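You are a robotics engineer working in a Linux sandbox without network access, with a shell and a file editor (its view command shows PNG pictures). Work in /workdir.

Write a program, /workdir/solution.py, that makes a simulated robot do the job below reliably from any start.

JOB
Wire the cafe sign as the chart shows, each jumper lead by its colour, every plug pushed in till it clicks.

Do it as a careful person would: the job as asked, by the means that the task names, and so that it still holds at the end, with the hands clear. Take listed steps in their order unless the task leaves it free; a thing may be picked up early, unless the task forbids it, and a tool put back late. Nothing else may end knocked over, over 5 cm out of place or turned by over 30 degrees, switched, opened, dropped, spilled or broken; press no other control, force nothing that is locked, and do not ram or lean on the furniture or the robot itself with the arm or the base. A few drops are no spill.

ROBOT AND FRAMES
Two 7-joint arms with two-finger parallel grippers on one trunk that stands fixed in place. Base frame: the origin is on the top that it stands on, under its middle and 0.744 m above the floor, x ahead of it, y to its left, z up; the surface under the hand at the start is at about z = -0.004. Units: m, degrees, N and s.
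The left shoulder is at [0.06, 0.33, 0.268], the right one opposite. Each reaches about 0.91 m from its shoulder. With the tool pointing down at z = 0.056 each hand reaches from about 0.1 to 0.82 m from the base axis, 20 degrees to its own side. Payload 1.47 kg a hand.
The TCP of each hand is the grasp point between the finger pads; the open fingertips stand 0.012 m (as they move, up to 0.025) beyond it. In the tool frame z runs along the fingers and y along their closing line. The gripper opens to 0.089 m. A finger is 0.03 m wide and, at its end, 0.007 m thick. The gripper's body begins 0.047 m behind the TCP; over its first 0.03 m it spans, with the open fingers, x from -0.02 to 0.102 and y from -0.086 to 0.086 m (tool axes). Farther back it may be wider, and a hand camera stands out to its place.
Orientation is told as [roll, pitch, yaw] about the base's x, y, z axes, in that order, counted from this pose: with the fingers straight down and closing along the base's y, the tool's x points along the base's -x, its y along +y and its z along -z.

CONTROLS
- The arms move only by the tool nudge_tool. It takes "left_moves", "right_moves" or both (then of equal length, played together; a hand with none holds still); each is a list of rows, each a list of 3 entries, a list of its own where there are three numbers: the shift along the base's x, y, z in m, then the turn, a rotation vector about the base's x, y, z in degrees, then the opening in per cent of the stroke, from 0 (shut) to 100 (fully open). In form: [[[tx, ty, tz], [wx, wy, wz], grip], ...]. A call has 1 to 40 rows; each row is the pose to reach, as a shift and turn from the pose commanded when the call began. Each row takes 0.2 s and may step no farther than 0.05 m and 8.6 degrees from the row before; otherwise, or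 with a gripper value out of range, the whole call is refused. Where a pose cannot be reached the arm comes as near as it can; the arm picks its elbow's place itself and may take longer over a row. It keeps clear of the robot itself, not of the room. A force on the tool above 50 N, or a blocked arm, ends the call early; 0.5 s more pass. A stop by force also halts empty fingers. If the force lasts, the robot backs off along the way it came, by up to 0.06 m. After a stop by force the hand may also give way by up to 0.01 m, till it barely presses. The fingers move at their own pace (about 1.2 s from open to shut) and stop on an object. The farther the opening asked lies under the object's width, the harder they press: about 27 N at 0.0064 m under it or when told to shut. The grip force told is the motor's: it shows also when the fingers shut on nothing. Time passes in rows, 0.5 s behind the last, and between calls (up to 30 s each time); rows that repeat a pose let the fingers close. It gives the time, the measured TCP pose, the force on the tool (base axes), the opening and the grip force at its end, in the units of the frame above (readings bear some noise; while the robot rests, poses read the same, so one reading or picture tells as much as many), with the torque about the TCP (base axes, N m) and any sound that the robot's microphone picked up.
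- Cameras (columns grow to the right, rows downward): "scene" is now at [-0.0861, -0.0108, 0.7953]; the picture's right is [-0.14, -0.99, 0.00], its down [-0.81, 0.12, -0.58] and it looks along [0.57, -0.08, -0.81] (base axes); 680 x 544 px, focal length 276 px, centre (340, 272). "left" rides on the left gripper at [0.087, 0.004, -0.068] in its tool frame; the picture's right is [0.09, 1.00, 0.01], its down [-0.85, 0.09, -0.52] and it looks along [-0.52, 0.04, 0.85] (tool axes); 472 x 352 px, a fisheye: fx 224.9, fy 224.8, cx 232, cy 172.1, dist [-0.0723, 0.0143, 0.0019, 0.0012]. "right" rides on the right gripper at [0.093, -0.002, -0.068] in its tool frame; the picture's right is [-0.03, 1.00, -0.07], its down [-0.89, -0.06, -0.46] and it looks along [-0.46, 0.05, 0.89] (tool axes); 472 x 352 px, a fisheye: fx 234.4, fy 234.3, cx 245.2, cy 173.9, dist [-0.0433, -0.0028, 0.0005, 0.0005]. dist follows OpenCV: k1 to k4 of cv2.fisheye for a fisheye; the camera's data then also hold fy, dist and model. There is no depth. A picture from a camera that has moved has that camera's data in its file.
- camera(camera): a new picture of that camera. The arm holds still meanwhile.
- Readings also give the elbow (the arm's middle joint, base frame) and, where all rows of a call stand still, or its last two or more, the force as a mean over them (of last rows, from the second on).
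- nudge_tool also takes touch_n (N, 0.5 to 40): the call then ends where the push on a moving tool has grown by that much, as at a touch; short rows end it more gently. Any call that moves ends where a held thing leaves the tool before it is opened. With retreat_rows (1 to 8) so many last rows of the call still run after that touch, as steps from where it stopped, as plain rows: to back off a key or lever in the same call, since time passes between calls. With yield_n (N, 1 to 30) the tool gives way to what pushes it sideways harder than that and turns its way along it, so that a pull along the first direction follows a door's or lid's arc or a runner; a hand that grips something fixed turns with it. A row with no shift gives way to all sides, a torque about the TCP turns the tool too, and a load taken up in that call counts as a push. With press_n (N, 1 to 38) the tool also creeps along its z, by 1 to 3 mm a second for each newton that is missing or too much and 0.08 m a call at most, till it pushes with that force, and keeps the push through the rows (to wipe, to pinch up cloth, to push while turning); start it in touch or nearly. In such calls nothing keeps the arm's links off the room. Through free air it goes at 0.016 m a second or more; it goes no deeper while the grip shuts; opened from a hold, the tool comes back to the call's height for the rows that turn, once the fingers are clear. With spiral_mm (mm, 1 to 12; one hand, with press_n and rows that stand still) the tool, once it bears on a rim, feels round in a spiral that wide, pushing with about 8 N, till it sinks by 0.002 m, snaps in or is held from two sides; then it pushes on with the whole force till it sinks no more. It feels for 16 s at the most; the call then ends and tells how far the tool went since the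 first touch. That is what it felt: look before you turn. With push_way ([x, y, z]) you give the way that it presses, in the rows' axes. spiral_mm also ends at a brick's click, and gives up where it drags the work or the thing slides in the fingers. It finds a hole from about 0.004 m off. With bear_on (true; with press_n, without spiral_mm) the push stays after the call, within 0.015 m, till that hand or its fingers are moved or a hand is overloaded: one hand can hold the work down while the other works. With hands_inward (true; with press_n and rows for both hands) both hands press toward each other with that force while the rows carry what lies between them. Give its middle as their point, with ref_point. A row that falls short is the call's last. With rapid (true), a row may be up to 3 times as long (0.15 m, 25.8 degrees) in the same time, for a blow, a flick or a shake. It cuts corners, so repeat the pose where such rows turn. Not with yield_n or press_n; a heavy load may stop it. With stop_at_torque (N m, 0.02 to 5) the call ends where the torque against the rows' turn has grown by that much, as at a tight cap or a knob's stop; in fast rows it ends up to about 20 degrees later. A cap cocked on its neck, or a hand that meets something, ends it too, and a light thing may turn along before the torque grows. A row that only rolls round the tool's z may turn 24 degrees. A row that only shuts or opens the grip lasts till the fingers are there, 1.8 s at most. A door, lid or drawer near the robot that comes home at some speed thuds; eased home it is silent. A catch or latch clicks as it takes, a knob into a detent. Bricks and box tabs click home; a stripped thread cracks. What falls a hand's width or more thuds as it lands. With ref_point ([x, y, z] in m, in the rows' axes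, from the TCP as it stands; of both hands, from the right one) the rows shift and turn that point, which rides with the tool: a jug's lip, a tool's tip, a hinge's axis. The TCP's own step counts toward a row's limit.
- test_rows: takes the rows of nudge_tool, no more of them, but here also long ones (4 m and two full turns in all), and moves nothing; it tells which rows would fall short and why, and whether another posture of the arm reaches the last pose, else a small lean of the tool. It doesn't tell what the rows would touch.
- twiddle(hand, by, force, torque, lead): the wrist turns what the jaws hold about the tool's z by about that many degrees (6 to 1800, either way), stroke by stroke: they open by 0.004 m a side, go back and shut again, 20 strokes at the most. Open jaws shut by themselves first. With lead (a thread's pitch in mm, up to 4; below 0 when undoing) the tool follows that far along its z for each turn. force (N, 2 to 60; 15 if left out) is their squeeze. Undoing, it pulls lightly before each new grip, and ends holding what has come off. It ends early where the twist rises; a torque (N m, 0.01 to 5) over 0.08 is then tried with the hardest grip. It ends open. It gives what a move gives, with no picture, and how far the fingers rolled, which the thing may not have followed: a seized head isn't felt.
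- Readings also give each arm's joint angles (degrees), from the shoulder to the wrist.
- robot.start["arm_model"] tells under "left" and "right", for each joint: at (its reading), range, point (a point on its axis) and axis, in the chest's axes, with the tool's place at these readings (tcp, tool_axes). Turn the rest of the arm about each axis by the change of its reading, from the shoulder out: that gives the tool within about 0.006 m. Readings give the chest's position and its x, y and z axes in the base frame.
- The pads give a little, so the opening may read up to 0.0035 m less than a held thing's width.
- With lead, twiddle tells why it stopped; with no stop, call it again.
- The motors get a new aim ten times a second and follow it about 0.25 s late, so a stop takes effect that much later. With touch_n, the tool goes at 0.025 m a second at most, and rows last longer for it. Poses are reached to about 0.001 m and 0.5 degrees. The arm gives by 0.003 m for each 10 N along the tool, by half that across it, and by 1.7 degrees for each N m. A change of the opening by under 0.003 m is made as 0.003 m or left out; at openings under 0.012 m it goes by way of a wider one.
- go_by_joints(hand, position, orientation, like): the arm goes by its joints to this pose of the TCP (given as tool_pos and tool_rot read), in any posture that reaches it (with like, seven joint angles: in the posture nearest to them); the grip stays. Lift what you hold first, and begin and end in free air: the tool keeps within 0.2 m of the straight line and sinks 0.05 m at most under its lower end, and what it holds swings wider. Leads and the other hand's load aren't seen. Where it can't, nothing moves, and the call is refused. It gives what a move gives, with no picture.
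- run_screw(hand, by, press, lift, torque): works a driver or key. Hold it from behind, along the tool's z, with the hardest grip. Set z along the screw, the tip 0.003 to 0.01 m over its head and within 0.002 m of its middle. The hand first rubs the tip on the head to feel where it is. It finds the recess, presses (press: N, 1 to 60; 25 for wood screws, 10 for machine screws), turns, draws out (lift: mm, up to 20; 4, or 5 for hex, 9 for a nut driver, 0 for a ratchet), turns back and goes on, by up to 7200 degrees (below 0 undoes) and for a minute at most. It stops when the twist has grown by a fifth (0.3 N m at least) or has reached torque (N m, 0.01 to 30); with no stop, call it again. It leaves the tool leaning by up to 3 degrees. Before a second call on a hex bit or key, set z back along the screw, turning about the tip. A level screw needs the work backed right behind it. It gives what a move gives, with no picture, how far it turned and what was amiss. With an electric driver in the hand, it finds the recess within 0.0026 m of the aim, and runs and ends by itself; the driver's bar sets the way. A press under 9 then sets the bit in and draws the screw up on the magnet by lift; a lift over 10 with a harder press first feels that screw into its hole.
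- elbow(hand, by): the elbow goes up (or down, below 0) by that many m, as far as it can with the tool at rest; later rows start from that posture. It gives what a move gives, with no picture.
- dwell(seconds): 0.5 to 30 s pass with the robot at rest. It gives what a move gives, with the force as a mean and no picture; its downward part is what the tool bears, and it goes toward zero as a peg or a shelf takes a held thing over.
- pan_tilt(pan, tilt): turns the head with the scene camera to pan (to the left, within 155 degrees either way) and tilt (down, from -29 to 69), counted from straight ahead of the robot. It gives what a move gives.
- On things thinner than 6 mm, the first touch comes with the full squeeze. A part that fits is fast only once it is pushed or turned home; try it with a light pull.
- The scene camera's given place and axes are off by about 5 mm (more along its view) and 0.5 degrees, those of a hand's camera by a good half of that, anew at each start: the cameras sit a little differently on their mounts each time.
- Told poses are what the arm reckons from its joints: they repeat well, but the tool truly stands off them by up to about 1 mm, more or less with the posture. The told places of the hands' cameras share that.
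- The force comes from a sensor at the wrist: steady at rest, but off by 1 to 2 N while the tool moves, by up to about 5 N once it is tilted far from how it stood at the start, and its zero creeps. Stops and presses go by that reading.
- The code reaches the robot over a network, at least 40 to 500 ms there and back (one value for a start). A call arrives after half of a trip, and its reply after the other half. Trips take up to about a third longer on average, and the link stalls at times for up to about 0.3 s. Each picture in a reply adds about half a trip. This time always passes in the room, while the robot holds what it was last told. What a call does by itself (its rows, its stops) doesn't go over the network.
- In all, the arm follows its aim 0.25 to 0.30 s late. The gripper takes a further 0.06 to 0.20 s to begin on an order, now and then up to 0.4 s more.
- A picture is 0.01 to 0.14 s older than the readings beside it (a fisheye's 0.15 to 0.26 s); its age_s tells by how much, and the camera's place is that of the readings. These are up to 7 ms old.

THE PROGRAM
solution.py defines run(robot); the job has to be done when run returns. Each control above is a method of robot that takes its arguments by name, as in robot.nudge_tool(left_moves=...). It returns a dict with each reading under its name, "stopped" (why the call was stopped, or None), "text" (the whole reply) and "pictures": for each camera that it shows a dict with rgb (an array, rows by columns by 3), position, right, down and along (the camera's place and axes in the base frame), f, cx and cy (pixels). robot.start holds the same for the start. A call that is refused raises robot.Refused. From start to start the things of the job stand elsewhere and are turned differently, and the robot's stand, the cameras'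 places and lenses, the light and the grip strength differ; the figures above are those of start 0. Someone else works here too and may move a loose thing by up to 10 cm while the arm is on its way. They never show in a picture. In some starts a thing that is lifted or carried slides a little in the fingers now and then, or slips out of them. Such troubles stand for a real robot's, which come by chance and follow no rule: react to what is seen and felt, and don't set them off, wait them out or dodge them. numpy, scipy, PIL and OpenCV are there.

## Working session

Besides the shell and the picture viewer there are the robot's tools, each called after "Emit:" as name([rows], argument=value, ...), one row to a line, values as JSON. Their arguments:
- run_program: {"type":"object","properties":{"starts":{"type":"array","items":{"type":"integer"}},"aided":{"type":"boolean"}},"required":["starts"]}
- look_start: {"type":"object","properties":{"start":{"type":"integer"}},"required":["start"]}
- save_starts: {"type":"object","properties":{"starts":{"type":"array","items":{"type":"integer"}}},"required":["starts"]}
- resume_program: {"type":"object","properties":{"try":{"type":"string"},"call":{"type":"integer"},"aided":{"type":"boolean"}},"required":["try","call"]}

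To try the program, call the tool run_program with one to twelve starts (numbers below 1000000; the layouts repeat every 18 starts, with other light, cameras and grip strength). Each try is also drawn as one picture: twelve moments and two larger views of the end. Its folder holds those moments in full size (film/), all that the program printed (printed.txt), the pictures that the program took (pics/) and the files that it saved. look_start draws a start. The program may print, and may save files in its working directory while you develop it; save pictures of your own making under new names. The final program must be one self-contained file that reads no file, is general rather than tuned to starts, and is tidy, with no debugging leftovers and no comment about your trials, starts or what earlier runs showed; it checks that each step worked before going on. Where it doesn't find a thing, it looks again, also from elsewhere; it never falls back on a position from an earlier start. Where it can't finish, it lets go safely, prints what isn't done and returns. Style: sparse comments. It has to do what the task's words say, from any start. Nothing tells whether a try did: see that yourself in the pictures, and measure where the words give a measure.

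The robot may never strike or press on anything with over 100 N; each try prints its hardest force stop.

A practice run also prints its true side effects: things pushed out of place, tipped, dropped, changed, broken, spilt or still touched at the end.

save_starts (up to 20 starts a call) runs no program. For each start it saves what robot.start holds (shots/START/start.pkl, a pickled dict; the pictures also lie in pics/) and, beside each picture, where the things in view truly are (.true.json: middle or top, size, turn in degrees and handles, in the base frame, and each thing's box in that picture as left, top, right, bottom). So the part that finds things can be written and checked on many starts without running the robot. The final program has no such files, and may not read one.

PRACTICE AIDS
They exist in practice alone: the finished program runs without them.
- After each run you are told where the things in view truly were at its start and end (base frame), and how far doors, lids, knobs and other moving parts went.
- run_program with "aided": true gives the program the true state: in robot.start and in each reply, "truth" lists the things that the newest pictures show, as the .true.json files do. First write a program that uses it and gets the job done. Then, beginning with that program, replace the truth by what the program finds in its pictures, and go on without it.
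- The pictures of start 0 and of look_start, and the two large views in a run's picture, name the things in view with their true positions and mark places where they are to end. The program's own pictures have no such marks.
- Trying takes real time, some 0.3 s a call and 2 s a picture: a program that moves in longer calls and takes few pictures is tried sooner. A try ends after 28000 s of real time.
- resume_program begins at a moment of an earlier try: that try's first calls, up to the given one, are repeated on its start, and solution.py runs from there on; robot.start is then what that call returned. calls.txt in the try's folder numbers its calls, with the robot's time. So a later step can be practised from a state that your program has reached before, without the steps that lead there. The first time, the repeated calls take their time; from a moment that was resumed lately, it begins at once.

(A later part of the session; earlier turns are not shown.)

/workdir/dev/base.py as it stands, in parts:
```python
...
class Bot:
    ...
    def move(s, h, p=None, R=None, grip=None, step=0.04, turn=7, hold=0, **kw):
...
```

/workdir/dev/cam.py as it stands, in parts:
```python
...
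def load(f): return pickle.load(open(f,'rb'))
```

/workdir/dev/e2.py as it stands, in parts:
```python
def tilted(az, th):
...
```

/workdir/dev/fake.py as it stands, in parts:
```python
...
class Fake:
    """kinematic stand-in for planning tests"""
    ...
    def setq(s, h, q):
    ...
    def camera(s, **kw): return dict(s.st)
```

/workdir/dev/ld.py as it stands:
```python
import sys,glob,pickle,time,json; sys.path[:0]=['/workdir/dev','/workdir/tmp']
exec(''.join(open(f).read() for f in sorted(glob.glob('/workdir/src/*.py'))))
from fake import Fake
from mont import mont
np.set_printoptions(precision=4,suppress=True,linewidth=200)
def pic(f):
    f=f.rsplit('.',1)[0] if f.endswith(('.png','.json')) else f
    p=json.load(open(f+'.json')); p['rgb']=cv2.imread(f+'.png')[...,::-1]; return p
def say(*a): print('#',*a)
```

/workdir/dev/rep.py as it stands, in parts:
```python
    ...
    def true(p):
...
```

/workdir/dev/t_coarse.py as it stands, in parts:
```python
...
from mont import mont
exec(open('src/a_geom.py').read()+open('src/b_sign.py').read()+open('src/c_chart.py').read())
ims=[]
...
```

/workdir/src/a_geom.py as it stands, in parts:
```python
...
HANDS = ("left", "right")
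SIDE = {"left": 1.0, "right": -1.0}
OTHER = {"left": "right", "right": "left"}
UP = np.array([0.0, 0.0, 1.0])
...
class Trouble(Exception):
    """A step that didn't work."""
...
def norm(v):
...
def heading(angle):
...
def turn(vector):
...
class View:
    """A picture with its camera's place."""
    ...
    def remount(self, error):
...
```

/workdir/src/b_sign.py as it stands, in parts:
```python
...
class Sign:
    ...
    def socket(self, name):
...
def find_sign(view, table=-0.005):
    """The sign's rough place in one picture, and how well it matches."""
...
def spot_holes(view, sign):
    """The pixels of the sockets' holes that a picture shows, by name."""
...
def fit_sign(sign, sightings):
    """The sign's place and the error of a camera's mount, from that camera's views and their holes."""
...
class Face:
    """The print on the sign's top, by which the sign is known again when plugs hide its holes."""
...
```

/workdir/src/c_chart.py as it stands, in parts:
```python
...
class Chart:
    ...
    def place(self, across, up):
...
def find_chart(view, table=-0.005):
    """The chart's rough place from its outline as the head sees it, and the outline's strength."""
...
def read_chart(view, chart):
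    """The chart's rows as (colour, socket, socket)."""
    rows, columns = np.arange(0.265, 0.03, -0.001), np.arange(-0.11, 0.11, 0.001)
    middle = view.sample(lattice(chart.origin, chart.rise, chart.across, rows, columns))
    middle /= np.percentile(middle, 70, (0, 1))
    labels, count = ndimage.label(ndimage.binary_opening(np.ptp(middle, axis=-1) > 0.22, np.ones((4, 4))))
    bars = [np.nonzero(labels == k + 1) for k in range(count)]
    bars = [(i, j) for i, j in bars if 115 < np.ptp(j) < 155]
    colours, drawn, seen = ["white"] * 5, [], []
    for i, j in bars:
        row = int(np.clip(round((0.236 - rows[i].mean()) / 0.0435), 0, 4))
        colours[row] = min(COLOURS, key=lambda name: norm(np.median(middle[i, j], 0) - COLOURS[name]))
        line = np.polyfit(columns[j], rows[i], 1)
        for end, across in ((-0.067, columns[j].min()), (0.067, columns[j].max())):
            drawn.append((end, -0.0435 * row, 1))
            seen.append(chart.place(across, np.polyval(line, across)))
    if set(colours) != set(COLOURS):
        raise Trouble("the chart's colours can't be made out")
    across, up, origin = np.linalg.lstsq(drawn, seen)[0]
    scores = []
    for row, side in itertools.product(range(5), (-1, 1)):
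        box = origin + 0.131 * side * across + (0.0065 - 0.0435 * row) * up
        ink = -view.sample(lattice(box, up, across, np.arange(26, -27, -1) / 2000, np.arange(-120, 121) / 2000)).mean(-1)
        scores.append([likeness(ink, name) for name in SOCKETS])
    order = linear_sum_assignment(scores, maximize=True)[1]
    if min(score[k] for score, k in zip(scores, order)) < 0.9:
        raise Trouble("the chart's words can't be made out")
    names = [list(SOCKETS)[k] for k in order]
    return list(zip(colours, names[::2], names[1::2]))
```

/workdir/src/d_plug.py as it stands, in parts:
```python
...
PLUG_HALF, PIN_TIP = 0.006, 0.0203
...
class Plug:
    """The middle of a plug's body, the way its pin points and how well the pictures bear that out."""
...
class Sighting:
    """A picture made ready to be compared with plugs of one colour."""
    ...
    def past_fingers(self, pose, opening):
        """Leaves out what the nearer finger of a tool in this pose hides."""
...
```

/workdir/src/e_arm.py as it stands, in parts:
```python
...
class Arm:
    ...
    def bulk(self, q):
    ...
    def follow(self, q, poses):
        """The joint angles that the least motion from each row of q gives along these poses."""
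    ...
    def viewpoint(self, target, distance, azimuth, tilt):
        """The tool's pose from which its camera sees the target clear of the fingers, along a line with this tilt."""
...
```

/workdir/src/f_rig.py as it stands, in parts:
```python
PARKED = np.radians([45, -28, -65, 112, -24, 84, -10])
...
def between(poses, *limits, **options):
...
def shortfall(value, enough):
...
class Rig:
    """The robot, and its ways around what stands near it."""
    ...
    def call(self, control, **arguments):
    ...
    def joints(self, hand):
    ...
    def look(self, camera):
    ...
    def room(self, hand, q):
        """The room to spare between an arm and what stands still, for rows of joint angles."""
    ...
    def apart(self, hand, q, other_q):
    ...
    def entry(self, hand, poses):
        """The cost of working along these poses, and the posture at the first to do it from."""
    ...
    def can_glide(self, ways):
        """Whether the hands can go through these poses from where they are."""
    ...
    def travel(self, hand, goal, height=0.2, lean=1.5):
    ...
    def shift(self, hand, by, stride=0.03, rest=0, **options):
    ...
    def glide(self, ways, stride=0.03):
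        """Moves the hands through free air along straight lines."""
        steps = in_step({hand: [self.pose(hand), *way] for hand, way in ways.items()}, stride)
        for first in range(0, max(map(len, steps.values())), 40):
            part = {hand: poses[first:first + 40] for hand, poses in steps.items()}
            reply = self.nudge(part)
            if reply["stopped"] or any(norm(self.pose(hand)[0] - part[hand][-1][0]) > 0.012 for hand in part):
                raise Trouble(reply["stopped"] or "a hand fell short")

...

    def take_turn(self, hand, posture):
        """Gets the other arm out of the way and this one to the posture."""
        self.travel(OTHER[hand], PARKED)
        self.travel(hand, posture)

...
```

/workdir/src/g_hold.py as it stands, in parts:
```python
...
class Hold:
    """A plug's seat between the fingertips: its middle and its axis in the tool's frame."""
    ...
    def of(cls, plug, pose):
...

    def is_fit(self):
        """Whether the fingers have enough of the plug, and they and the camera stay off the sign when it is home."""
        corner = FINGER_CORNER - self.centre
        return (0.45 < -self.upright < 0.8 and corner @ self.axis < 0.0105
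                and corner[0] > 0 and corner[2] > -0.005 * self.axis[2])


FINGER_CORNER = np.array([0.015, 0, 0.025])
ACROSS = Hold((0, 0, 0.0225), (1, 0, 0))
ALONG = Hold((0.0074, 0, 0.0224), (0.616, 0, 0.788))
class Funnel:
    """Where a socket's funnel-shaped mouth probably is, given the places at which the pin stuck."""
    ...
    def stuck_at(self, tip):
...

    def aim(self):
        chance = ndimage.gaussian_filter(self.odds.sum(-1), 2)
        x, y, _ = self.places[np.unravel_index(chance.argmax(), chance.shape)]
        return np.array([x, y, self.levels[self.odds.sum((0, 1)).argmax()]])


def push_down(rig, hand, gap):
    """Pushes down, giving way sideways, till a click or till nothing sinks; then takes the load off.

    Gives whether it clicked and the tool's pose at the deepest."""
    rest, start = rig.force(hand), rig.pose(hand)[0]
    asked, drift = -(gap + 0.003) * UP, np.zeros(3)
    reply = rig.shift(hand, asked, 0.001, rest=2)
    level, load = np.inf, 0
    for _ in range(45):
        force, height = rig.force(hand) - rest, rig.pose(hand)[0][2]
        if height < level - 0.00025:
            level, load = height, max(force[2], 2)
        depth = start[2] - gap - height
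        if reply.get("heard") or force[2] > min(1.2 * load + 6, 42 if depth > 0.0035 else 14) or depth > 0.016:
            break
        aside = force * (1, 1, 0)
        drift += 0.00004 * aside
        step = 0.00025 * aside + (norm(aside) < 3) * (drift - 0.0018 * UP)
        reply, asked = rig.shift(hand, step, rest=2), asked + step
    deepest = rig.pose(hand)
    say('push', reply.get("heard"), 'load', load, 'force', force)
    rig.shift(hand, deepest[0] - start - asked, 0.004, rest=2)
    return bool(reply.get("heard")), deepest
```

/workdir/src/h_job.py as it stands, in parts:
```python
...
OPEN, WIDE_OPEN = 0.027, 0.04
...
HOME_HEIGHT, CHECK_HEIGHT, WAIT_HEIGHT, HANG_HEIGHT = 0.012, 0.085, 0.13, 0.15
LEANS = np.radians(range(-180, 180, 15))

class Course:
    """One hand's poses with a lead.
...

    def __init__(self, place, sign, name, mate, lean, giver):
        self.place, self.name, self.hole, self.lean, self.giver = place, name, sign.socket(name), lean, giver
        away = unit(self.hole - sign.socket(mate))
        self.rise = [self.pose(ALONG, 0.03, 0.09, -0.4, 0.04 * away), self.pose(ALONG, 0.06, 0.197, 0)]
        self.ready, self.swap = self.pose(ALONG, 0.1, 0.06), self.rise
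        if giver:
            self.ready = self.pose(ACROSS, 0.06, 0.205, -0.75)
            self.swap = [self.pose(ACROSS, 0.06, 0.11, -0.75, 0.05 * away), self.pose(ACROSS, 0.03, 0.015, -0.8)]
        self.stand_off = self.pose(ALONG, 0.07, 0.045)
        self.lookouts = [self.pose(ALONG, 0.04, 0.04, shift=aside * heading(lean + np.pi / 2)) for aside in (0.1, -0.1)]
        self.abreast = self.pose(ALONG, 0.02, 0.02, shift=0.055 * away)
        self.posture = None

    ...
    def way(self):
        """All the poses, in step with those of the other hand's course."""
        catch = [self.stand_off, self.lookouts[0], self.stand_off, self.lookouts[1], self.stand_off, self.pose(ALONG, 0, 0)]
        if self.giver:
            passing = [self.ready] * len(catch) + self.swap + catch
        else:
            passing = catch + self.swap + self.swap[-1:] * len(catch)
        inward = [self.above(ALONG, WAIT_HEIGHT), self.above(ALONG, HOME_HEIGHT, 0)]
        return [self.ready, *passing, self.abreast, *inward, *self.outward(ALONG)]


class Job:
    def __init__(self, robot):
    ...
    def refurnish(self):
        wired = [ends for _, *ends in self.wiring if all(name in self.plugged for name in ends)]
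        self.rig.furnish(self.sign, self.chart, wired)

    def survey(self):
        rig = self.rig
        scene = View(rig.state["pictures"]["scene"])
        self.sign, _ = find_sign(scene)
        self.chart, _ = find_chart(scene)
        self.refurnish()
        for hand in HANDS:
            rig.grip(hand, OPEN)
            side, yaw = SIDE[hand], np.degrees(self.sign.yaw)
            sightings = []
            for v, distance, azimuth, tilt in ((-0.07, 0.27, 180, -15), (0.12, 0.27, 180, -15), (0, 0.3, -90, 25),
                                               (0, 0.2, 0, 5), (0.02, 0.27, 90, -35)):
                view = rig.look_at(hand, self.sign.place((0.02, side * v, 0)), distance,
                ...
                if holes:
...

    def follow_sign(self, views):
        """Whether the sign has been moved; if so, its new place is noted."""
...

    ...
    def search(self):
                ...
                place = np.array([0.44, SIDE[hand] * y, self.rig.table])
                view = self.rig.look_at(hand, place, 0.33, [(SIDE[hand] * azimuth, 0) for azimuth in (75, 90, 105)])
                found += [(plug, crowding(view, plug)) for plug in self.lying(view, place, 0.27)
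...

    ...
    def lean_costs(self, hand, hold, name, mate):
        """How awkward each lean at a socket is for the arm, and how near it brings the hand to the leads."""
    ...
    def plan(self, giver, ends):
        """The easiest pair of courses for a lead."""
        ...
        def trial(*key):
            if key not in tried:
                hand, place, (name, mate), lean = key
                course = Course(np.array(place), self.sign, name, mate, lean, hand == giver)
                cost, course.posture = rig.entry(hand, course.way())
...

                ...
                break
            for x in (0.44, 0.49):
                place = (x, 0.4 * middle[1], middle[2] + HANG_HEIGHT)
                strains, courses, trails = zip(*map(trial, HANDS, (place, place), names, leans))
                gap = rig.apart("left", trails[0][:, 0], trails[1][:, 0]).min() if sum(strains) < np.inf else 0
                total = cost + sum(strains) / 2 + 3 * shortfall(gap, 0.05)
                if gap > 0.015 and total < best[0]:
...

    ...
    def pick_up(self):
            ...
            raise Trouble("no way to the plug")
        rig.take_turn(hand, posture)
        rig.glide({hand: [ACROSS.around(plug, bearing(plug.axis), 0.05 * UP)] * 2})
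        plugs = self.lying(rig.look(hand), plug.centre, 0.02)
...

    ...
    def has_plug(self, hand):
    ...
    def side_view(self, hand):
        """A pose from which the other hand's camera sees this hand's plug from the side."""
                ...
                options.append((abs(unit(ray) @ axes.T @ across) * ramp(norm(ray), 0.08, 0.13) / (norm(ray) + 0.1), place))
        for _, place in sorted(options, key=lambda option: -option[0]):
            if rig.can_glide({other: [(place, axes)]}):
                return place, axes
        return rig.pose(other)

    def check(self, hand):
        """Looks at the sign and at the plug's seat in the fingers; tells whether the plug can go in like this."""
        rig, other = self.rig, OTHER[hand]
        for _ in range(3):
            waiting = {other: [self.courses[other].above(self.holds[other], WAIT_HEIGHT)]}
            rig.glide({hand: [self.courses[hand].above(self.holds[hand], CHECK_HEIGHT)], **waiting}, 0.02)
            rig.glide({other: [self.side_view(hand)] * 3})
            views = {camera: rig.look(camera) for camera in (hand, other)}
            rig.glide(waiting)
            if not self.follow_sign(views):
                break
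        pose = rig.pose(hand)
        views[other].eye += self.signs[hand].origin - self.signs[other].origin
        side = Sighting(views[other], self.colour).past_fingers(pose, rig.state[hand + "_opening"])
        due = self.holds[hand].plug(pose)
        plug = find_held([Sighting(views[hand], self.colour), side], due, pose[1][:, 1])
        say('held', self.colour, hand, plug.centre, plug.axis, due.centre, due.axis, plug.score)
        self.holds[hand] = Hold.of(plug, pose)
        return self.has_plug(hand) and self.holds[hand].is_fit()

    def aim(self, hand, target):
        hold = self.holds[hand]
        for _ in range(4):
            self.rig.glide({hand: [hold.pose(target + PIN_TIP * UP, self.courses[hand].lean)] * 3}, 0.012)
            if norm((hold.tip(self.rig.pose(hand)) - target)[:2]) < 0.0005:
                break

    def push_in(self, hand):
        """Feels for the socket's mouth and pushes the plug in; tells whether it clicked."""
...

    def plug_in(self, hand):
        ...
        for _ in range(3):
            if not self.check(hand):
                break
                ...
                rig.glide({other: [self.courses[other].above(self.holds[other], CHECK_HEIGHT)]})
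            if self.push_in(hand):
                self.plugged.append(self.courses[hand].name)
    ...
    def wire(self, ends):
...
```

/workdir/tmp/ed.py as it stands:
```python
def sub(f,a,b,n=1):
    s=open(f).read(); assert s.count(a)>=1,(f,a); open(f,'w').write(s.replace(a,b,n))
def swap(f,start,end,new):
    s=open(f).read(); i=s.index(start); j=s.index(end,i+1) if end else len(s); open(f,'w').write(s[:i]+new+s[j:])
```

View /workdir/tmp/a.png

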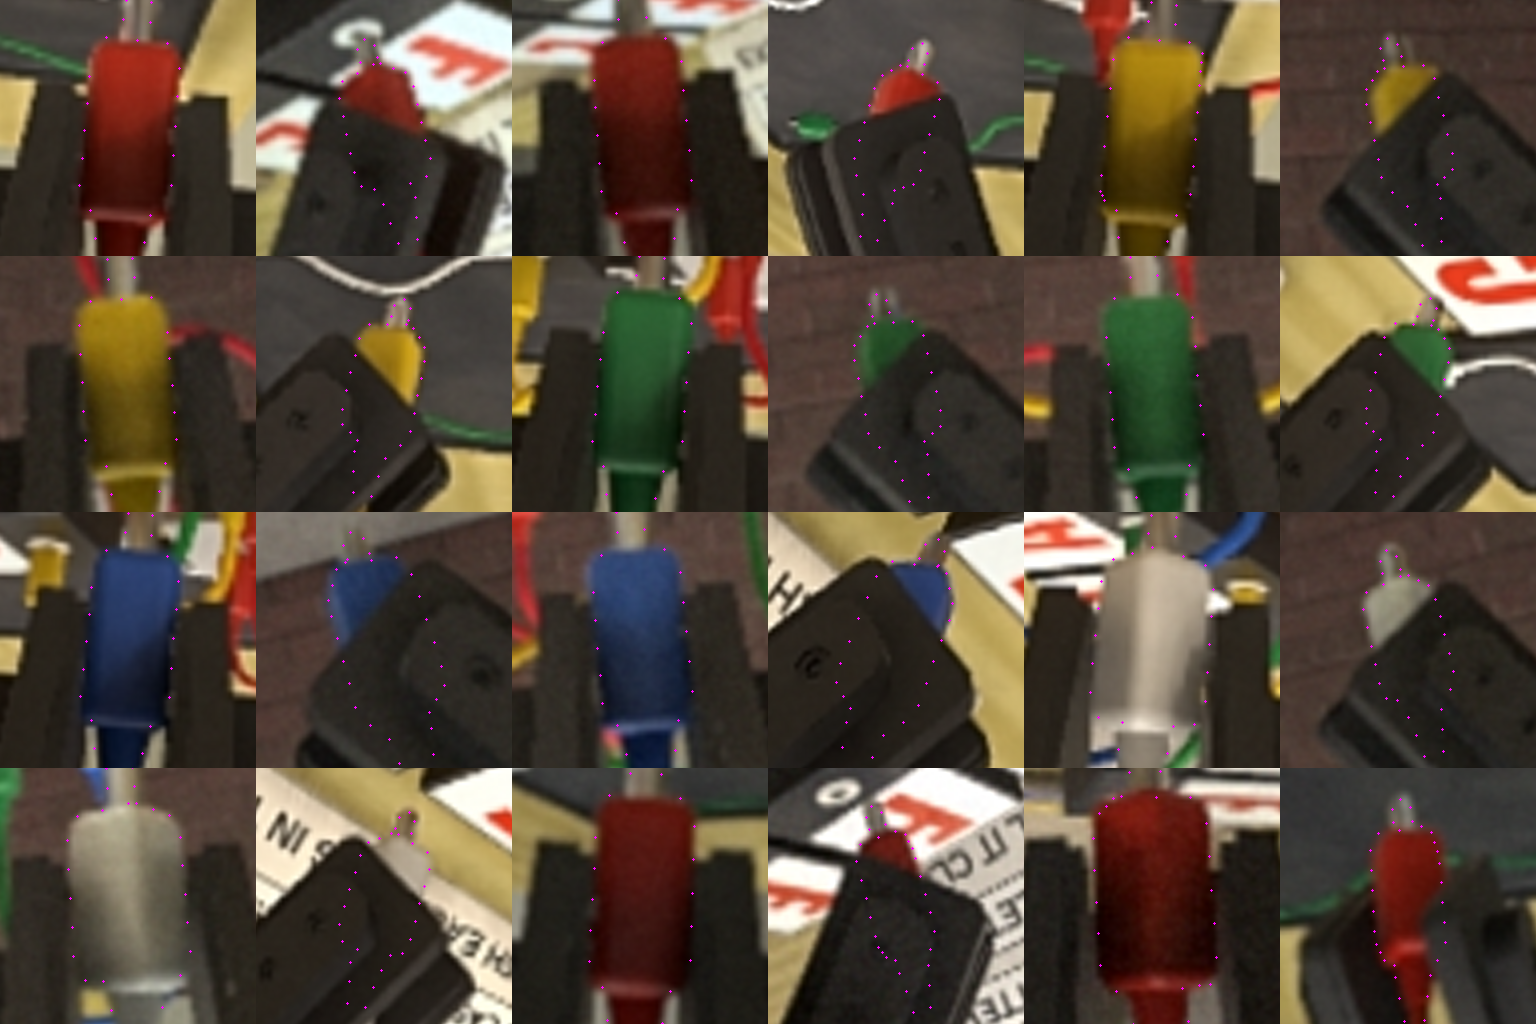

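```bash
cd /workdir && python3 - <<'E'
exec(open('tmp/ed.py').read())
f='src/h_job.py'
swap(f,'    def survey(self)','    def follow_sign','''    # ------------------------------------------------------------ looking

    def overlook(self):
        """Finds the sign and the chart roughly with the head's camera."""
        rig = self.rig
        for head in (None, None, (0, 55), (20, 50), (-20, 50)):
            if head:
                rig.call("pan_tilt", pan=head[0], tilt=head[1])
            scene = rig.look("scene")
            (self.sign, match), (self.chart, outline) = find_sign(scene), find_chart(scene)
            say('overlook', match, outline)
            self.refurnish()
            if not rig.park(*HANDS) and match > 0.45 and outline > 0.15:
                return
        raise Trouble("the sign or its chart can't be found")

    def calibrate(self, hand):
        """Finds the sockets and the error of this hand's camera from several sides; gives the views."""
        rig, side, sightings = self.rig, SIDE[hand], []
        rig.grip(hand, OPEN)
        for across, distance, azimuth, tilt in SURVEY:
            azimuth = np.degrees(self.sign.yaw) + side * azimuth
            view = rig.look_at(hand, self.sign.place((0.02, side * across, 0)), distance, azimuth, tilt)
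            holes = view and spot_holes(view, self.sign)
            if holes:
                sightings.append((view, holes))
            if len(sightings) == 5:
                break
        if len(sightings) < 3:
            raise Trouble("the sockets can't be made out")
        self.sign, rig.mount[hand], sag = fit_sign(self.sign, sightings)
        say('sign', hand, self.sign.origin, self.sign.yaw, self.sign.scale, rig.mount[hand], sag, [len(h) for _, h in sightings])
        self.signs[hand] = self.sign
        if sag > 0.0015 or norm(self.signs["left"].origin - self.sign.origin) > 0.003:
            raise Trouble("the views of the sign don't agree")
        self.refurnish()
        return [view.remount(rig.mount[hand]) for view, _ in sightings]

    def survey(self):
        self.overlook()
        self.face = Face(self.calibrate("left") + self.calibrate("right"), self.sign)
        for distance, hand in itertools.product((0.28, 0.24, 0.32), HANDS[::-1]):
            view = self.rig.look_at(hand, self.chart.place(0, 0.18), distance, np.degrees(self.chart.yaw), -49, 10)
            self.wiring = view and read_chart(view, self.chart)
            say(self.wiring)
            if self.wiring:
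                return
        raise Trouble("the chart can't be read")

''')
sub(f,'for _, *ends in self.wiring if','for _, *ends in self.wiring or () if')
sub(f,'''LEANS = np''','''# Place along the sign, distance, azimuth and tilt of each line of sight.
SURVEY = [(-0.07, 0.27, 180, -15), (0.12, 0.27, 180, -15), (0, 0.3, -90, 25), (0, 0.2, 0, 5), (0.02, 0.27, 90, -35),
          (0.05, 0.24, 45, -20), (0.05, 0.3, -30, 15), (0.05, 0.22, 135, 0)]
LEANS = np''')
sub(f,'''0.33, [(SIDE[hand] * azimuth, 0) for azimuth in (75, 90, 105)])''','''0.33, SIDE[hand] * 90, 0)''')
swap(f,'    def check(self','    def aim(self','''    def check(self, hand):
        """Looks at the sign and at the plug's seat in the fingers; tells whether the plug can go in like this."""
        rig, other = self.rig, OTHER[hand]
        both = self.has_plug(other)
        for _ in range(3):
            waiting = {other: [self.courses[other].above(self.holds[other], WAIT_HEIGHT)]} if both else {}
            rig.glide({hand: [self.courses[hand].above(self.holds[hand], CHECK_HEIGHT)], **waiting}, 0.02)
            beside = both and self.side_view(hand)
            rig.glide({other: [beside] * 3} if beside else {})
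            views = {camera: rig.look(camera) for camera in (other, hand)}
            rig.glide(waiting)
            if not self.follow_sign(views):
                break
        pose, sightings = rig.pose(hand), [Sighting(views[hand], self.colour)]
        if beside:
            views[other].eye += self.signs[hand].origin - self.signs[other].origin
            sightings.append(Sighting(views[other], self.colour).past_fingers(pose, rig.state[hand + "_opening"]))
        due = self.holds[hand].plug(pose)
        plug = find_held(sightings, due, pose[1][:, 1])
        say('held', self.colour, hand, plug.centre, plug.axis, due.centre, due.axis, plug.score)
        if plug.score > 0.25:
            self.holds[hand] = Hold.of(plug, pose)
        return self.has_plug(hand) and self.holds[hand].is_fit()

''')
sub(f,'''        return rig.pose(other)
''','''        return None
''')
sub(f,'''        for _, place in sorted(options, key=lambda option: -option[0]):
            if rig.can_glide(''','''        for worth, place in sorted(options, key=lambda option: -option[0]):
            if worth > 1.3 and rig.can_glide(''')
swap(f,'    def push_in(self','            if not self.check(hand)','''    def push_in(self, hand, pecks):
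        """Feels for the socket's mouth and pushes the plug in; tells whether it clicked."""
        rig, hold, course = self.rig, self.holds[hand], self.courses[hand]
        hole = self.signs[hand].socket(course.name)
        funnel, swerve, tilts = Funnel(hole, course.lean), np.zeros(3), [0.09, -0.09]
        rig.glide({hand: [course.above(hold, 0.04, 0)]}, 0.02)
        target = funnel.aim()
        for _ in range(pecks):
            above = self.aim(hand, hold, target - swerve + 0.0025 * UP)
            clicked, deepest = push_down(rig, hand, above[2] - target[2])
            tip = hold.tip(deepest)
            say('peck', course.name, clicked, (1000 * (target - hole)).round(1), (1000 * (above - hole)).round(1), (1000 * (tip - hole)).round(1))
            if clicked:
                return True
            rig.shift(hand, 0.004 * UP, 0.001, rest=2)
            if tip[2] > target[2] - ENTERED:
                funnel.stuck_at(tip)
                target, swerve = funnel.aim(), (swerve + (tip - above) * (1, 1, 0)) / 2
            elif tilts:
                target[:2], hold = tip[:2], self.holds[hand].tilted(tilts.pop())
            else:
                break
        return False

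    def plug_in(self, hand):
        rig, other = self.rig, OTHER[hand]
        for pecks in (4, 8, 14):
''')
sub(f,'self.push_in(hand):','self.push_in(hand, pecks):')
swap(f,'    def aim(self','    def push_in','''    def aim(self, hand, hold, target):
        """Brings the pin's tip to the target, and gives where it is."""
        for _ in range(4):
            self.rig.glide({hand: [hold.pose(target + PIN_TIP * UP, self.courses[hand].lean)] * 3}, 0.012)
            tip = hold.tip(self.rig.pose(hand))
            if norm((tip - target)[:2]) < 0.0005:
                break
        return tip

''')
f='src/g_hold.py'
sub(f,'42 if depth > 0.0035 else 14','42 if depth > ENTERED else 14')
sub(f,'FINGER_CORNER = np','ENTERED = 0.0022\nFINGER_CORNER = np')
sub(f,'''    def is_fit''','''    def tilted(self, angle):
        axis = turn((0, angle, 0)) @ self.axis
        return Hold(self.centre + PIN_TIP * (self.axis - axis), axis)

    def is_fit''')
f='src/c_chart.py'
sub(f,'''raise Trouble("the chart's colours can't be made out")''','return None')
sub(f,'''raise Trouble("the chart's words can't be made out")''','return None')
sub(f,'(colour, socket, socket)."""','(colour, socket, socket), if they can be made out."""')
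f='src/f_rig.py'
swap(f,'    def take_turn',None,'''    def park(self, *hands):
        """Gets these arms out of the way; tells whether any had to move."""
        out = [hand for hand in hands if np.abs(self.joints(hand) - PARKED).max() > 0.15]
        for hand in out:
            self.travel(hand, PARKED)
        return bool(out)

    def look_at(self, hand, target, distance, azimuth, tilt, play=20):
        """A picture of the target along about this line of sight (degrees), if the camera can get there."""
        self.park(OTHER[hand])
        lines = np.radians(list(itertools.product((azimuth - play, azimuth, azimuth + play), (tilt - 4, tilt + 4))))
        ways = [self.entry(hand, [self.arms[hand].viewpoint(target, distance, *line)]) for line in lines]
        cost, posture = min(ways, key=lambda way: way[0])
        if not np.isfinite(cost):
            return None
        self.travel(hand, posture)
        self.call("dwell", seconds=0.5)
        return self.look(hand)
''')
sub('src/h_job.py','''        rig.take_turn(hand, posture)
''','''        rig.park(OTHER[hand])
        rig.travel(hand, posture)
''')
E
cat > dev/t_all.py <<'E'
# whole job on the kinematic stand-in, perception replaced by the saved true places
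exec(open('/workdir/dev/ld.py').read()); exec(open('/workdir/dev/truth.py').read())
import traceback
W=[('red','SUPPLY','FLASHER IN')]+[(c,'FLASHER '+n,'LETTER '+l) for c,n,l in zip(['yellow','green','blue','white'],'1234','CAFE')]
def say(*a):
    if a[0]=='plan': print(' ',a[1][0][0]+a[1][0][-1],a[2].round().astype(int).tolist(),f'{a[3]:.0f} g{a[5]*1000:.0f}',end='',sep='')
    if a[0]=='pick': print(' |',a[2][0],end='')
def grip(s,h,o): s.opening[h]=o; s.state[h+'_opening']=s.robot.st[h+'_opening']=max(o,0.0124); return max(o,0.0124)
Rig.grip=grip; Rig.look=lambda s,c: View(s.robot.start['pictures'][c])
def search(j):
    T=[t for t in j.things if t['name'].startswith(j.colour)]
    lead=[t for t in T if 'lead' in t['name']]
    c=np.array(lead[0]['centre']) if lead else np.array([0.45,0.35 if j.colour in('yellow','blue') else -0.35,0.003])
    j.now=[Plug(c+(s*0.115,rng.normal(0,.02),0.004),heading(np.pi*(s<0)+rng.normal(0,.5)),score=1) for s in (1,-1)]
    return [(p,rng.exponential(0.03)) for p in j.now]
Job.search=search; Job.lying=lambda j,v,p,r,*a: sorted(j.now,key=lambda q:norm(q.centre-p))
def find_hanging(s,place):
    global H
    if len(s)==2: H=Plug(place+rng.normal(0,.01,3),rng.normal(0,.16,3)*(1,1,0)-UP,score=1)
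    return H
find_held=lambda s,due,a: (len(s)<2 and J.has_plug('left') and J.has_plug('right') and print(' noside',end=''),due)[1]
Job.follow_sign=lambda j,v: False
def push_in(j,h,n): j.rig.glide({h:[j.courses[h].above(j.holds[h],HOME_HEIGHT,0)]}); return True
Job.push_in=push_in
for n in map(int,sys.argv[1:]):
    rng=np.random.default_rng(n); f=Fake(globals(),n%18); f.st['stopped']=None; J=job=Job(f); sc=View(f.start['pictures']['scene']); job.sign,m=find_sign(sc); job.chart,o=find_chart(sc)
    job.things=[t for g in glob.glob(f'shots/{n%18}/pics/*.true.json') for t in (lambda d:d['things'] if isinstance(d,dict) else d)(json.load(open(g)))]
    job.signs={h:job.sign for h in HANDS}; job.wiring=W; job.refurnish(); t=time.time(); print(n,f'{m:.2f} {o:.2f} ',end='')
    try:
        job.rig.park(*HANDS)
        for h in HANDS: print(''.join('+' if job.rig.look_at(h,job.sign.place((0.02,SIDE[h]*v,0)),d,np.degrees(job.sign.yaw)+SIDE[h]*a,tl) else '-' for v,d,a,tl in SURVEY[:6]),end=' ')
        print('+' if job.rig.look_at('right',job.chart.place(0,0.18),0.28,np.degrees(job.chart.yaw),-49,10) else '-',end='')
    except Trouble as e: print(' !!',e,end='')
    for job.colour,*ends in W:
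        try: job.wire(ends)
        except Trouble as e:
            print(' !!',e,[x.lineno for x in traceback.extract_tb(e.__traceback__)][1],[x.name for x in traceback.extract_tb(e.__traceback__)][2],end=''); job.plugged+=ends; job.refurnish()
            for h in HANDS: f.setq(h,PARKED); job.rig.state.update(f.st); job.rig.grip(h,OPEN)
    print(f' {time.time()-t:.0f}s',flush=True)
E
(python3 dev/t_all.py 0 1 2 3 4 5 6 7 8 > tmp/o1 2>&1 & python3 dev/t_all.py 9 10 11 12 13 14 15 16 17 > tmp/o2 2>&1; wait; cat tmp/o1 tmp/o2 | sed 's/, /,/g')
```

```text
0 0.84 0.36 ++++++ ++++++ + | r FN[90,-75]1 g71Traceback (most recent call last):
  File "/workdir/dev/t_all.py",line 35,in <module>
    try: job.wire(ends)
         ~~~~~~~~^^^^^^
  File "<string>",line 1435,in wire
  File "<string>",line 1396,in plug_in
  File "<string>",line 1344,in check
  File "<string>",line 916,in glide
ValueError: max() iterable argument is empty
9 0.88 0.41 ++++++ ++++++ + | r FN[75,-60]1 g67Traceback (most recent call last):
  File "/workdir/dev/t_all.py",line 35,in <module>
    try: job.wire(ends)
         ~~~~~~~~^^^^^^
  File "<string>",line 1431,in wire
  File "<string>",line 1344,in check
  File "<string>",line 916,in glide
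ValueError: max() iterable argument is empty
```

```bash
cd /workdir && sed -i 's/max(map(len, steps.values())), 40/max(map(len, steps.values()), default=0), 40/' src/f_rig.py && cat > dev/all.sh <<'E'
#!/bin/bash
export OMP_NUM_THREADS=1 OPENBLAS_NUM_THREADS=1; o=${1:-0}
python3 dev/t_all.py $(seq $o $((o+8))) > tmp/o1 2>&1 & python3 dev/t_all.py $(seq $((o+9)) $((o+17))) > tmp/o2 2>&1; wait; cat tmp/o1 tmp/o2 | sed 's/, /,/g'
E
chmod +x dev/all.sh; dev/all.sh
```

```text
0 0.84 0.36 ++++++ ++++++ + | r FN[90,-75]1 g71 | l F1[90,-180]2 g44 | r F2[75,165]3 g39 | l F3[75,165]3 g44 | r F4[60,150]4 g33 13s
1 0.84 0.36 ++++++ ++++++ + | r FN[60,-150]1 g63 | l F1[60,-150]2 g84 | r F2[75,165]3 g40 | l F3[75,150]3 g34 | r F4[75,150]4 g24 17s
2 0.87 0.38 ++++++ ++++++ + | r FN[75,-60]1 g63 | l F1[75,-150]2 g81 | r F2[75,150]4 g22 | l F3[60,150]3 g44 | r F4[45,150]4 g49 15s
3 0.86 0.37 ++++++ ++++++ + | r FN[105,-75]1 g70 | l F1[105,-150]3 g61 | r F2[75,165]3 g37 | l F3[60,150]3 g44 | r F4[60,150]4 g33 12s
4 0.85 0.30 ++++++ ++++++ + | r FN[105,-75]1 g67 | l F1[75,-180]2 g61 | r F2[60,150]4 g29 noside | l F3[60,150]3 g44 | r F4[60,150]5 g33 15s
5 0.77 0.37 ++++++ ++++++ + | r FN[90,-75]1 g71 | l F1[75,-150]3 g82 | r F2[75,150]4 g34 | l F3[60,135]3 g26 | r !! no way to the sockets 1423 plan 24s
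6 0.85 0.36 ++++++ ++++++ + | r FN[60,-135]1 g72 | l F1[75,-135]2 g84 | r F2[60,150]3 g33 | l F3[60,150]3 g44 | r F4[45,165]3 g56 12s
7 0.79 0.36 ++++++ ++++++ + | r FN[75,-75]1 g69 | l F1[75,-135]2 g84 | r F2[75,150]5 g19 noside | l F3[60,150]2 g44 | r F4[45,150]3 g48 16s
8 0.84 0.37 ++++++ ++++++ + | r FN[60,-135]1 g70 | l F1[60,-150]2 g83 | r F2[75,165]3 g41 | l F3[75,150]3 g33 | r F4[60,165]3 g55 12s
9 0.88 0.41 ++++++ ++++++ + | r FN[75,-60]1 g67 noside | l F1[90,-120]2 g84 | r F2[60,150]3 g33 | l F3[75,150]3 g33 | r F4[60,150]5 g35 13s
10 0.89 0.39 ++++++ ++++++ + | r FN[120,-150]1 g35 | l F1[75,-180]2 g61 | r F2[75,165]3 g36 | l F3[60,150]2 g44 | r F4[60,150]3 g33 11s
11 0.89 0.40 ++++++ ++++++ + | r FN[75,-60]1 g67 | l F1[75,-135]2 g86 | r !! no way to the sockets 1423 plan | l F3[75,150]3 g31 | r F4[60,150]3 g33 22s
12 0.78 0.36 ++++++ ++++++ + | r FN[90,-60]1 g68 | l F1[75,-150]2 g82 | r F2[75,165]3 g42 | l F3[60,150]2 g44 | r F4[75,150]4 g22 12s
13 0.72 0.40 ++++++ ++++++ + | r FN[105,-75]1 g70 | l F1[60,-165]2 g84 | r F2[60,150]3 g33 | l F3[60,150]2 g44 | r F4[45,150]3 g49 13s
14 0.87 0.34 ++++++ ++++++ + | r FN[75,-60]1 g67 | l F1[75,-165]2 g74 | r F2[75,165]3 g34 | l F3[60,165]2 g61 | r F4[60,150]3 g37 12s
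15 0.80 0.35 ++++++ ++++++ + | r FN[90,-75]1 g71 | l F1[90,-180]2 g44 | r F2[75,165]3 g38 | l F3[60,150]3 g44 | r F4[60,150]4 g33 12s
16 0.88 0.38 ++++++ ++++++ + | r FN[90,-75]1 g64 | l F1[60,135]4 g27 | r !! no way to the sockets 1423 plan | l F3[60,150]3 g44 | r F4[60,150]4 g24 27s
17 0.80 0.40 ++++++ ++++++ + | r FN[105,-75]1 g70 | l F1[75,-180]2 g61 | r F2[75,165]3 g36 | l F3[60,150]2 g44 | r F4[60,150]4 g33 12s
```

```bash
cd /workdir && cat > tmp/dbg.py <<'E'
exec(open('/workdir/dev/t_all.py').read().split('for n in map')[0])
for n,k in ((5,4),(11,2),(16,2),(0,2)):
    f=Fake(globals(),n); f.st['stopped']=None; job=Job(f); sc=View(f.start['pictures']['scene']); job.sign,m=find_sign(sc); job.chart,o=find_chart(sc)
    job.wiring=W; job.plugged=[x for w in W[:k] for x in w[1:]]; job.refurnish(); job.rig.park(*HANDS)
    print(n,job.sign.origin,round(np.degrees(job.sign.yaw)),job.chart.origin,round(np.degrees(job.chart.yaw)))
    for h in HANDS:
        for e in (W[k][1:],W[k][:0:-1]):
            c=job.lean_costs(h,ALONG,*e); middle=(job.sign.socket(e[0])+job.sign.socket(e[1]))/2; o=[]
            for x,l in zip(c,LEANS):
                if x<9:
                    r=[job.rig.entry(h,Course(np.array([xx,0.4*middle[1],middle[2]+HANG_HEIGHT]),job.sign,*e,l,h=='right').way())[0] for xx in (0.39,0.44,0.49,0.54)]
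                    o.append(f'{np.degrees(l):.0f}:{x:.1f}'+''.join('+' if np.isfinite(y) else '-' for y in r))
            print(' ',h,e[0],*o)
E
python3 tmp/dbg.py
```

```text
5 [ 0.4545 -0.0564  0.0425] -2 [ 0.282 -0.04  -0.005] -4
  left FLASHER 4 15:5.0---- 30:2.6++-- 45:1.9++-- 60:2.1+++- 75:2.5++++ 90:3.2++++ 105:4.2++++ 120:5.4++++ 135:7.7----
  left LETTER E -165:4.3---- -150:6.7---- 15:6.8+--- 30:4.5++-- 45:2.8++-- 60:1.7+++- 75:1.0++++ 90:0.6++++ 105:0.5++++ 120:0.4++++ 135:0.3-+++ 150:0.8-+++ 165:3.5----
  right FLASHER 4 120:6.6+--- 135:7.7-++-
  right LETTER E -165:5.0---- -150:6.8---- 105:2.8---- 120:0.3+--- 135:0.2-++- 150:1.6----
11 [ 0.4544 -0.0124  0.0425] 7 [ 0.27   0.004 -0.005] 8
  left FLASHER 2 15:8.6---- 30:3.5---- 45:1.9++-- 60:1.7+++- 75:1.6++++ 90:1.6++++ 105:1.8++++ 120:2.2++++ 135:3.0++++ 150:3.9+++- 165:5.6-+--
  left LETTER A -180:3.3---- -165:4.3---- -150:4.5---- 90:5.9+++- 105:3.8++++ 120:2.3++-- 135:1.5++++ 150:0.9++++ 165:0.8-+++
  right FLASHER 2 105:2.4---- 120:2.3++-- 135:2.9++++ 150:3.8-+++ 165:5.6-+++
  right LETTER A -150:4.6---- 90:5.7---- 105:3.4---- 120:2.1++-- 135:1.3++++ 150:0.7-+++ 165:1.2----
16 [ 0.4482 -0.1188  0.0425] -15 [ 0.278 -0.032 -0.005] -4
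  left FLASHER 2 45:2.3++-- 60:1.7+++- 75:1.7+++- 90:2.0+++- 105:2.5++++ 120:3.3+++- 135:4.5-++- 150:7.7-+--
  left LETTER A 60:8.3+++- 75:4.5++-- 90:2.7++-- 105:1.7++++ 120:1.1++-- 135:1.0-++- 150:3.5----
  right FLASHER 2 0:5.5---- 60:4.2---- 75:2.0---- 90:2.0---- 105:2.4++-- 120:3.4+++- 135:4.6--++ 150:7.5+--+
  right LETTER A 60:8.3---- 75:4.6---- 90:2.8---- 105:1.7++-- 120:1.1+++- 135:0.6++++ 150:1.9----
0 [ 0.519  -0.048   0.0425] 0 [ 0.278  0.    -0.005] 1
  left FLASHER 2 45:4.2---- 60:2.2+++- 75:1.7++++ 90:1.7++++ 105:2.0++++ 120:2.6++++ 135:3.3+++- 150:4.5+++- 165:7.5-+++
  left LETTER A -180:1.3-+++ -165:2.5-+++ 75:8.3++++ 90:4.5++++ 105:2.7--++ 120:1.6++-+ 135:1.0+++- 150:0.7+++- 165:1.0-+++
  right FLASHER 2 105:3.9---- 120:2.7+++- 135:3.3++++ 150:4.5-+++ 165:7.5++++
  right LETTER A -180:1.2-+++ -165:2.5-+++ 75:8.5---- 90:4.5---- 105:2.7---- 120:1.5+++- 135:0.9++++ 150:0.6-+-- 165:0.6-+++
```

```bash
cd /workdir && cat > tmp/dbg.py <<'E'
exec(open('/workdir/dev/t_all.py').read().split('for n in map')[0])
for n,k,L in ((5,4,[(45,135,.44),(30,135,.44),(30,120,.39)]),(11,2,[(45,135,.44),(60,150,.44),(45,150,.44)]),(16,2,[(45,135,.44),(45,135,.39),(45,120,.44)]),(0,2,[(75,165,.44)])):
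    f=Fake(globals(),n); f.st['stopped']=None; job=Job(f); sc=View(f.start['pictures']['scene']); job.sign,m=find_sign(sc); job.chart,o=find_chart(sc); rig=job.rig
    job.wiring=W; job.plugged=[x for w in W[:k] for x in w[1:]]; job.refurnish(); job.rig.park(*HANDS); e=W[k][1:]; middle=(job.sign.socket(e[0])+job.sign.socket(e[1]))/2
    for *leans,x in L:
        T=[]
        for h,l,ee in zip(HANDS,leans,(e,e[::-1])):
            c=Course(np.array([x,0.4*middle[1],middle[2]+HANG_HEIGHT]),job.sign,*ee,np.radians(l),h=='right'); _,q=rig.entry(h,c.way()); T.append(rig.arms[h].follow(q[None],between(c.way(),parts=4))[:,0])
        g=rig.apart('left',*T); i=g.argmin(); a,b=(rig.arms[h].bulk(t[i])[0] for h,t in zip(HANDS,T)); A=rig.arms['left']; D=norm(a[:,None]-b)-A.radii[:,None]-A.radii; u,v=np.unravel_index(D.argmin(),D.shape)
        print(n,leans,x,(1000*g.reshape(-1,4).min(1)).astype(int),A.link[u],A.link[v],a[u].round(2),b[v].round(2))
E
python3 tmp/dbg.py
```

```text
5 [45, 135] 0.44 [-37 -35 -38 -50 -48 -52 -71   0  57  68  57  30  39  32  11   8  19  11 -41] 3 5 [0.26 0.23 0.58] [0.25 0.21 0.58]
5 [30, 135] 0.44 [-41 -44 -45 -61 -52 -68 -69 -21  48  57  48  44  48  38 -31 -40 -14 -33 -61] 2 5 [0.2  0.24 0.51] [0.21 0.22 0.51]
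5 [30, 120] 0.39 [-83 -74 -84 -87 -87 -81 -80 -23  53  56  53  29  35  16  -8 -28 -14 -40 -73] 3 5 [0.29 0.21 0.57] [0.28 0.22 0.57]
11 [45, 135] 0.44 [-43 -41 -45 -64 -64 -53 -67  26  50  60  50  30  38  31  56  57  64  55  35] 3 5 [0.25 0.19 0.57] [0.25 0.16 0.58]
11 [60, 150] 0.44 [ 44  44  43  11  14  17  28  76  77  87  77  32  42  46  61  87  68  85 124] 3 5 [0.3  0.19 0.55] [0.25 0.1  0.57]
11 [45, 150] 0.44 [  8  14   4 -22 -16 -16  -9  71  75  93  75  47  58  50  69  91  77  91  77] 3 6 [0.32 0.15 0.51] [0.32 0.08 0.49]
16 [45, 135] 0.44 [ 20  21  20  13  15  -2  -5  52  60  75  60  29  37  33  62  90  71  88 125] 3 5 [0.27 0.21 0.57] [0.25 0.12 0.58]
16 [45, 135] 0.39 [ 26  29  26  18  18   2   7  62  66  82  72  28  34  26  58  90  71  88 124] 3 5 [0.24 0.21 0.57] [0.21 0.13 0.6 ]
16 [45, 120] 0.44 [-19 -22 -22 -25 -25 -38 -58   4  46  53  48  14  20   1  38  64  56  71  76] 3 5 [0.32 0.18 0.56] [0.29 0.16 0.56]
0 [75, 165] 0.44 [ 98  44  49  83  91  60  74  81  77  87  77  39  51  60  61  93  73  91 143] 6 4 [0.41 0.04 0.46] [0.31 0.04 0.5 ]
```

```bash
cd /workdir && python3 - <<'E'
exec(open('tmp/ed.py').read())
f='src/h_job.py'
sub(f,'''    def __init__(self, place, sign, name, mate, lean, giver):
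        self.place, self.name, self.hole, self.lean, self.giver = place, name, sign.socket(name), lean, giver
''','''    def __init__(self, place, sign, name, mate, lean, offer=None):
        self.place, self.name, self.hole, self.lean = place, name, sign.socket(name), lean
        self.giver = offer is not None
''')
sub(f,'''        if giver:
            self.ready = self.pose(ACROSS, 0.06, 0.205, -0.75)
''','''        if self.giver:
            self.ready = ACROSS.pose(place + 0.06 * heading(lean + offer) + 0.205 * UP, lean + offer, -0.75)
''')
sub(f,'''                hand, place, (name, mate), lean = key
                course = Course(np.array(place), self.sign, name, mate, lean, hand == giver)''','''                hand, place, (name, mate), lean, offer = key
                course = Course(np.array(place), self.sign, name, mate, lean, offer)''')
sub(f,'''            for x in (0.44, 0.49):
                place = (x, 0.4 * middle[1], middle[2] + HANG_HEIGHT)
                strains, courses, trails = zip(*map(trial, HANDS, (place, place), names, leans))
''','''            for x, offer in itertools.product((0.44, 0.49), (0, 0.5, -0.5)):
                place = (x, 0.4 * middle[1], middle[2] + HANG_HEIGHT)
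                offers = [offer if hand == giver else None for hand in HANDS]
                strains, courses, trails = zip(*map(trial, HANDS, (place, place), names, leans, offers))
''')
sub(f,'''+ 3 * shortfall(gap, 0.05)''','''+ 3 * shortfall(gap, 0.05) + 0.3 * abs(offer)''')
E
dev/all.sh 18 | cut -d' ' -f1,7-; python3 - <<'E'
exec(open('/workdir/dev/t_all.py').read().split('for n in map')[0])
log=pickle.load(open('runs/019_start15/log.pkl','rb')); st={}
for l in log: st.update(l[3])
print(st['right_joint angles'],st['left_joint angles'],st['right_tool_pos'],st['right_tool_rot'])
f=Fake(globals(),15); f.st['stopped']=None; job=Job(f); sc=View(f.start['pictures']['scene']); job.sign,m=find_sign(sc); job.chart,o=find_chart(sc); rig=job.rig; job.wiring=W; job.refurnish(); rig.state.update(st)
c=job.plan('right',W[0][1:])['right']; print(np.degrees(c.posture).round())
q=np.linspace(rig.joints('right'),c.posture,9); p,a=rig.arms['right'].pose(q); print(p[:,2],np.degrees(np.arccos(-a[:,2,2])).round(),rig.room('right',q),rig.apart('right',q,rig.joints('left')))
E
```

```text
18 | r FN[90,-75]1 g71 | l F1[90,-180]2 g44 | r F2[75,165]3 g39 | l F3[75,165]3 g44 | r F4[60,150]4 g33 20s
19 | r FN[60,-60]2 g57 !! a hand fell short 1435 plug_in | l F1[60,-150]2 g84 | r F2[75,165]3 g40 | l F3[75,150]3 g34 | r F4[75,150]4 g24 27s
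20 | r FN[75,-60]1 g63 | l F1[75,-150]2 g81 | r F2[60,150]4 g33 | l F3[60,150]3 g44 | r F4[45,150]4 g49 20s
21 | r FN[105,-60]1 g63 | l F1[105,-150]3 g61 | r F2[75,165]3 g37 | l F3[60,150]2 g44 | r F4[60,150]3 g33 15s
22 | r FN[105,-75]1 g67 | l F1[75,-180]2 g61 | r F2[60,150]4 g29 noside | l F3[60,135]3 g27 | r F4[60,150]4 g33 19s
23 | r FN[90,-60]1 g63 | l F1[75,-150]3 g82 | r F2[75,150]4 g34 | l F3[60,135]3 g26 | r !! no way to the sockets 1425 plan 34s
24 | r FN[60,-135]1 g72 | l F1[75,-135]2 g84 | r F2[60,150]3 g33 | l F3[60,150]3 g44 | r F4[45,165]4 g56 16s
25 | r FN[75,-75]1 g69 | l F1[75,-135]2 g84 | r F2[60,150]4 g29 | l F3[60,150]2 g44 | r F4[45,150]3 g48 19s
26 | r FN[60,-75]1 g67 noside | l F1[60,-150]2 g83 | r F2[75,165]3 g41 | l F3[75,150]3 g33 | r F4[60,165]3 g55 16s
27 | r FN[75,-135]1 g70 | l F1[90,-120]2 g84 !! the left arm finds no free way 1426 travel | r F2[60,150]3 g33 | l F3[75,150]3 g33 | r F4[60,150]5 g35 !! a hand fell short 1428 catch 17s
28 | r FN[120,-60]1 g63 | l F1[75,-180]2 g61 | r F2[75,165]3 g36 | l F3[60,150]2 g43 | r F4[60,150]3 g33 15s
29 | r FN[75,-135]1 g70 | l F1[75,-135]2 g86 !! a hand fell short 1435 plug_in | r F2[60,150]3 g32 | l F3[60,150]2 g44 | r F4[60,150]3 g33 15s
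30 | r FN[90,-60]1 g68 | l F1[75,-150]2 g82 | r F2[75,165]3 g42 | l F3[60,150]2 g44 | r F4[60,150]3 g26 17s
31 | r FN[105,-150]1 g48 | l F1[60,-165]2 g84 | r F2[60,150]3 g33 | l F3[60,150]2 g44 | r F4[45,150]3 g49 16s
32 | r FN[75,-105]1 g73 | l F1[75,-165]1 g74 | r F2[75,165]3 g34 | l F3[60,165]3 g61 | r F4[60,150]3 g37 16s
33 | r FN[90,-90]1 g72 | l F1[90,-180]2 g44 | r F2[75,165]3 g38 | l F3[60,150]3 g44 | r F4[60,150]4 g33 16s
34 | r FN[90,-75]1 g64 | l F1[75,135]4 g36 | r F2[60,135]5 g21 | l F3[60,150]3 g44 | r F4[60,150]4 g32 31s
35 | r FN[105,-75]1 g70 | l F1[75,-180]2 g61 | r F2[75,165]3 g36 | l F3[60,150]2 g44 | r F4[60,150]3 g33 17s
[92.6, -65.6, -49.4, 113.3, -60.5, 114.9, -80.1] [42.1, -25.7, -63.7, 112.3, -21.8, 82.9, -12.0] [0.449, -0.4131, 0.3532] [-0.1, -11.3, -61.2]
 FN[90, -150]1 g57[ 111.  -68.  -34.  137.  -69.   81. -124.]
[0.3535 0.36   0.3672 0.375  0.3832 0.3915 0.3995 0.4071 0.414 ] [11. 14. 18. 22. 26. 30. 35. 39. 43.] [0.0602 0.0604 0.0607 0.0612 0.0618 0.0626 0.0634 0.0644 0.0656] [0.493  0.493  0.493  0.493  0.493  0.493  0.493  0.4706 0.429 ]
```

```bash
cd /workdir && grep "^# plan" runs/019_start15/trace.txt; cat > tmp/dbg2.py <<'E'
src=open('/workdir/dev/t_all.py').read()
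a,b=src.split('for n in map'); exec(a)
_g=Rig.glide
def g(s,ways,*a):
    q0={h:s.joints(h) for h in ways}
    try: _g(s,ways,*a)
    except Trouble:
        print('\n',[x.name for x in traceback.extract_stack()[-4:-1]],[(h,np.degrees(q0[h]).round(),np.degrees(s.joints(h)).round(),ways[h][-1][0],s.pose(h)[0]) for h in ways]); raise
Rig.glide=g
_r=Rig.route
def r(s,h,goal,*a):
    try: return _r(s,h,goal,*a)
    except Trouble: print('\n',np.degrees(s.joints(h)).round(),np.degrees(goal).round()); raise
Rig.route=r
exec('for n in map'+b)
E
python3 tmp/dbg2.py 19 27 29 | grep -v "^[0-9]\|^ !!"; python3 - <<'E'
exec(open('/workdir/dev/ld.py').read())
f=Fake(globals(),0)
for h in HANDS: print(np.degrees(f.arms[h].low),np.degrees(f.arms[h].high))
E
```

```text
# plan ('FLASHER IN', 'SUPPLY') [90.0, -150.0] 1.0898 [0.463, 0.9261] 0.0551 0.44 4
 ['wire', 'plug_in', 'check'] [('left', array([23., 39.,  2., 74., 38., 75., 72.]), array([29., 79., 12.,  6., 24., 93., 94.]), array([ 0.6338, -0.1772,  0.1947]), array([ 0.6068, -0.1448,  0.1803]))]
 [ 64. -36. -57. 107. 147. -83.  17.] [100. -52. -57. 118. -13.  62. 136.]
 ['wire', 'catch', 'twirl'] [('right', array([ 74.,  20.,  -1.,  70., -42.,  99., -80.]), array([ 74.,  61., -15.,   6., -32., 133., -79.]), array([0.3995, 0.1522, 0.414 ]), array([0.3679, 0.1226, 0.3827]))]
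 ['wire', 'plug_in', 'push_in'] [('right', array([  77.,  -38.,  -76.,  160.,  -77.,    9., -154.]), array([  69., -128., -107.,  186., -121.,  110., -163.]), array([ 0.4359, -0.1505,  0.0767]), array([ 0.2792, -0.1851,  0.0815]))]
[   0. -116. -175.   -3. -175.  -95. -175.] [175. 118. 175. 181. 175. 178. 175.]
[   0. -116. -175.   -3. -175.  -95. -175.] [175. 118. 175. 181. 175. 178. 175.]
```

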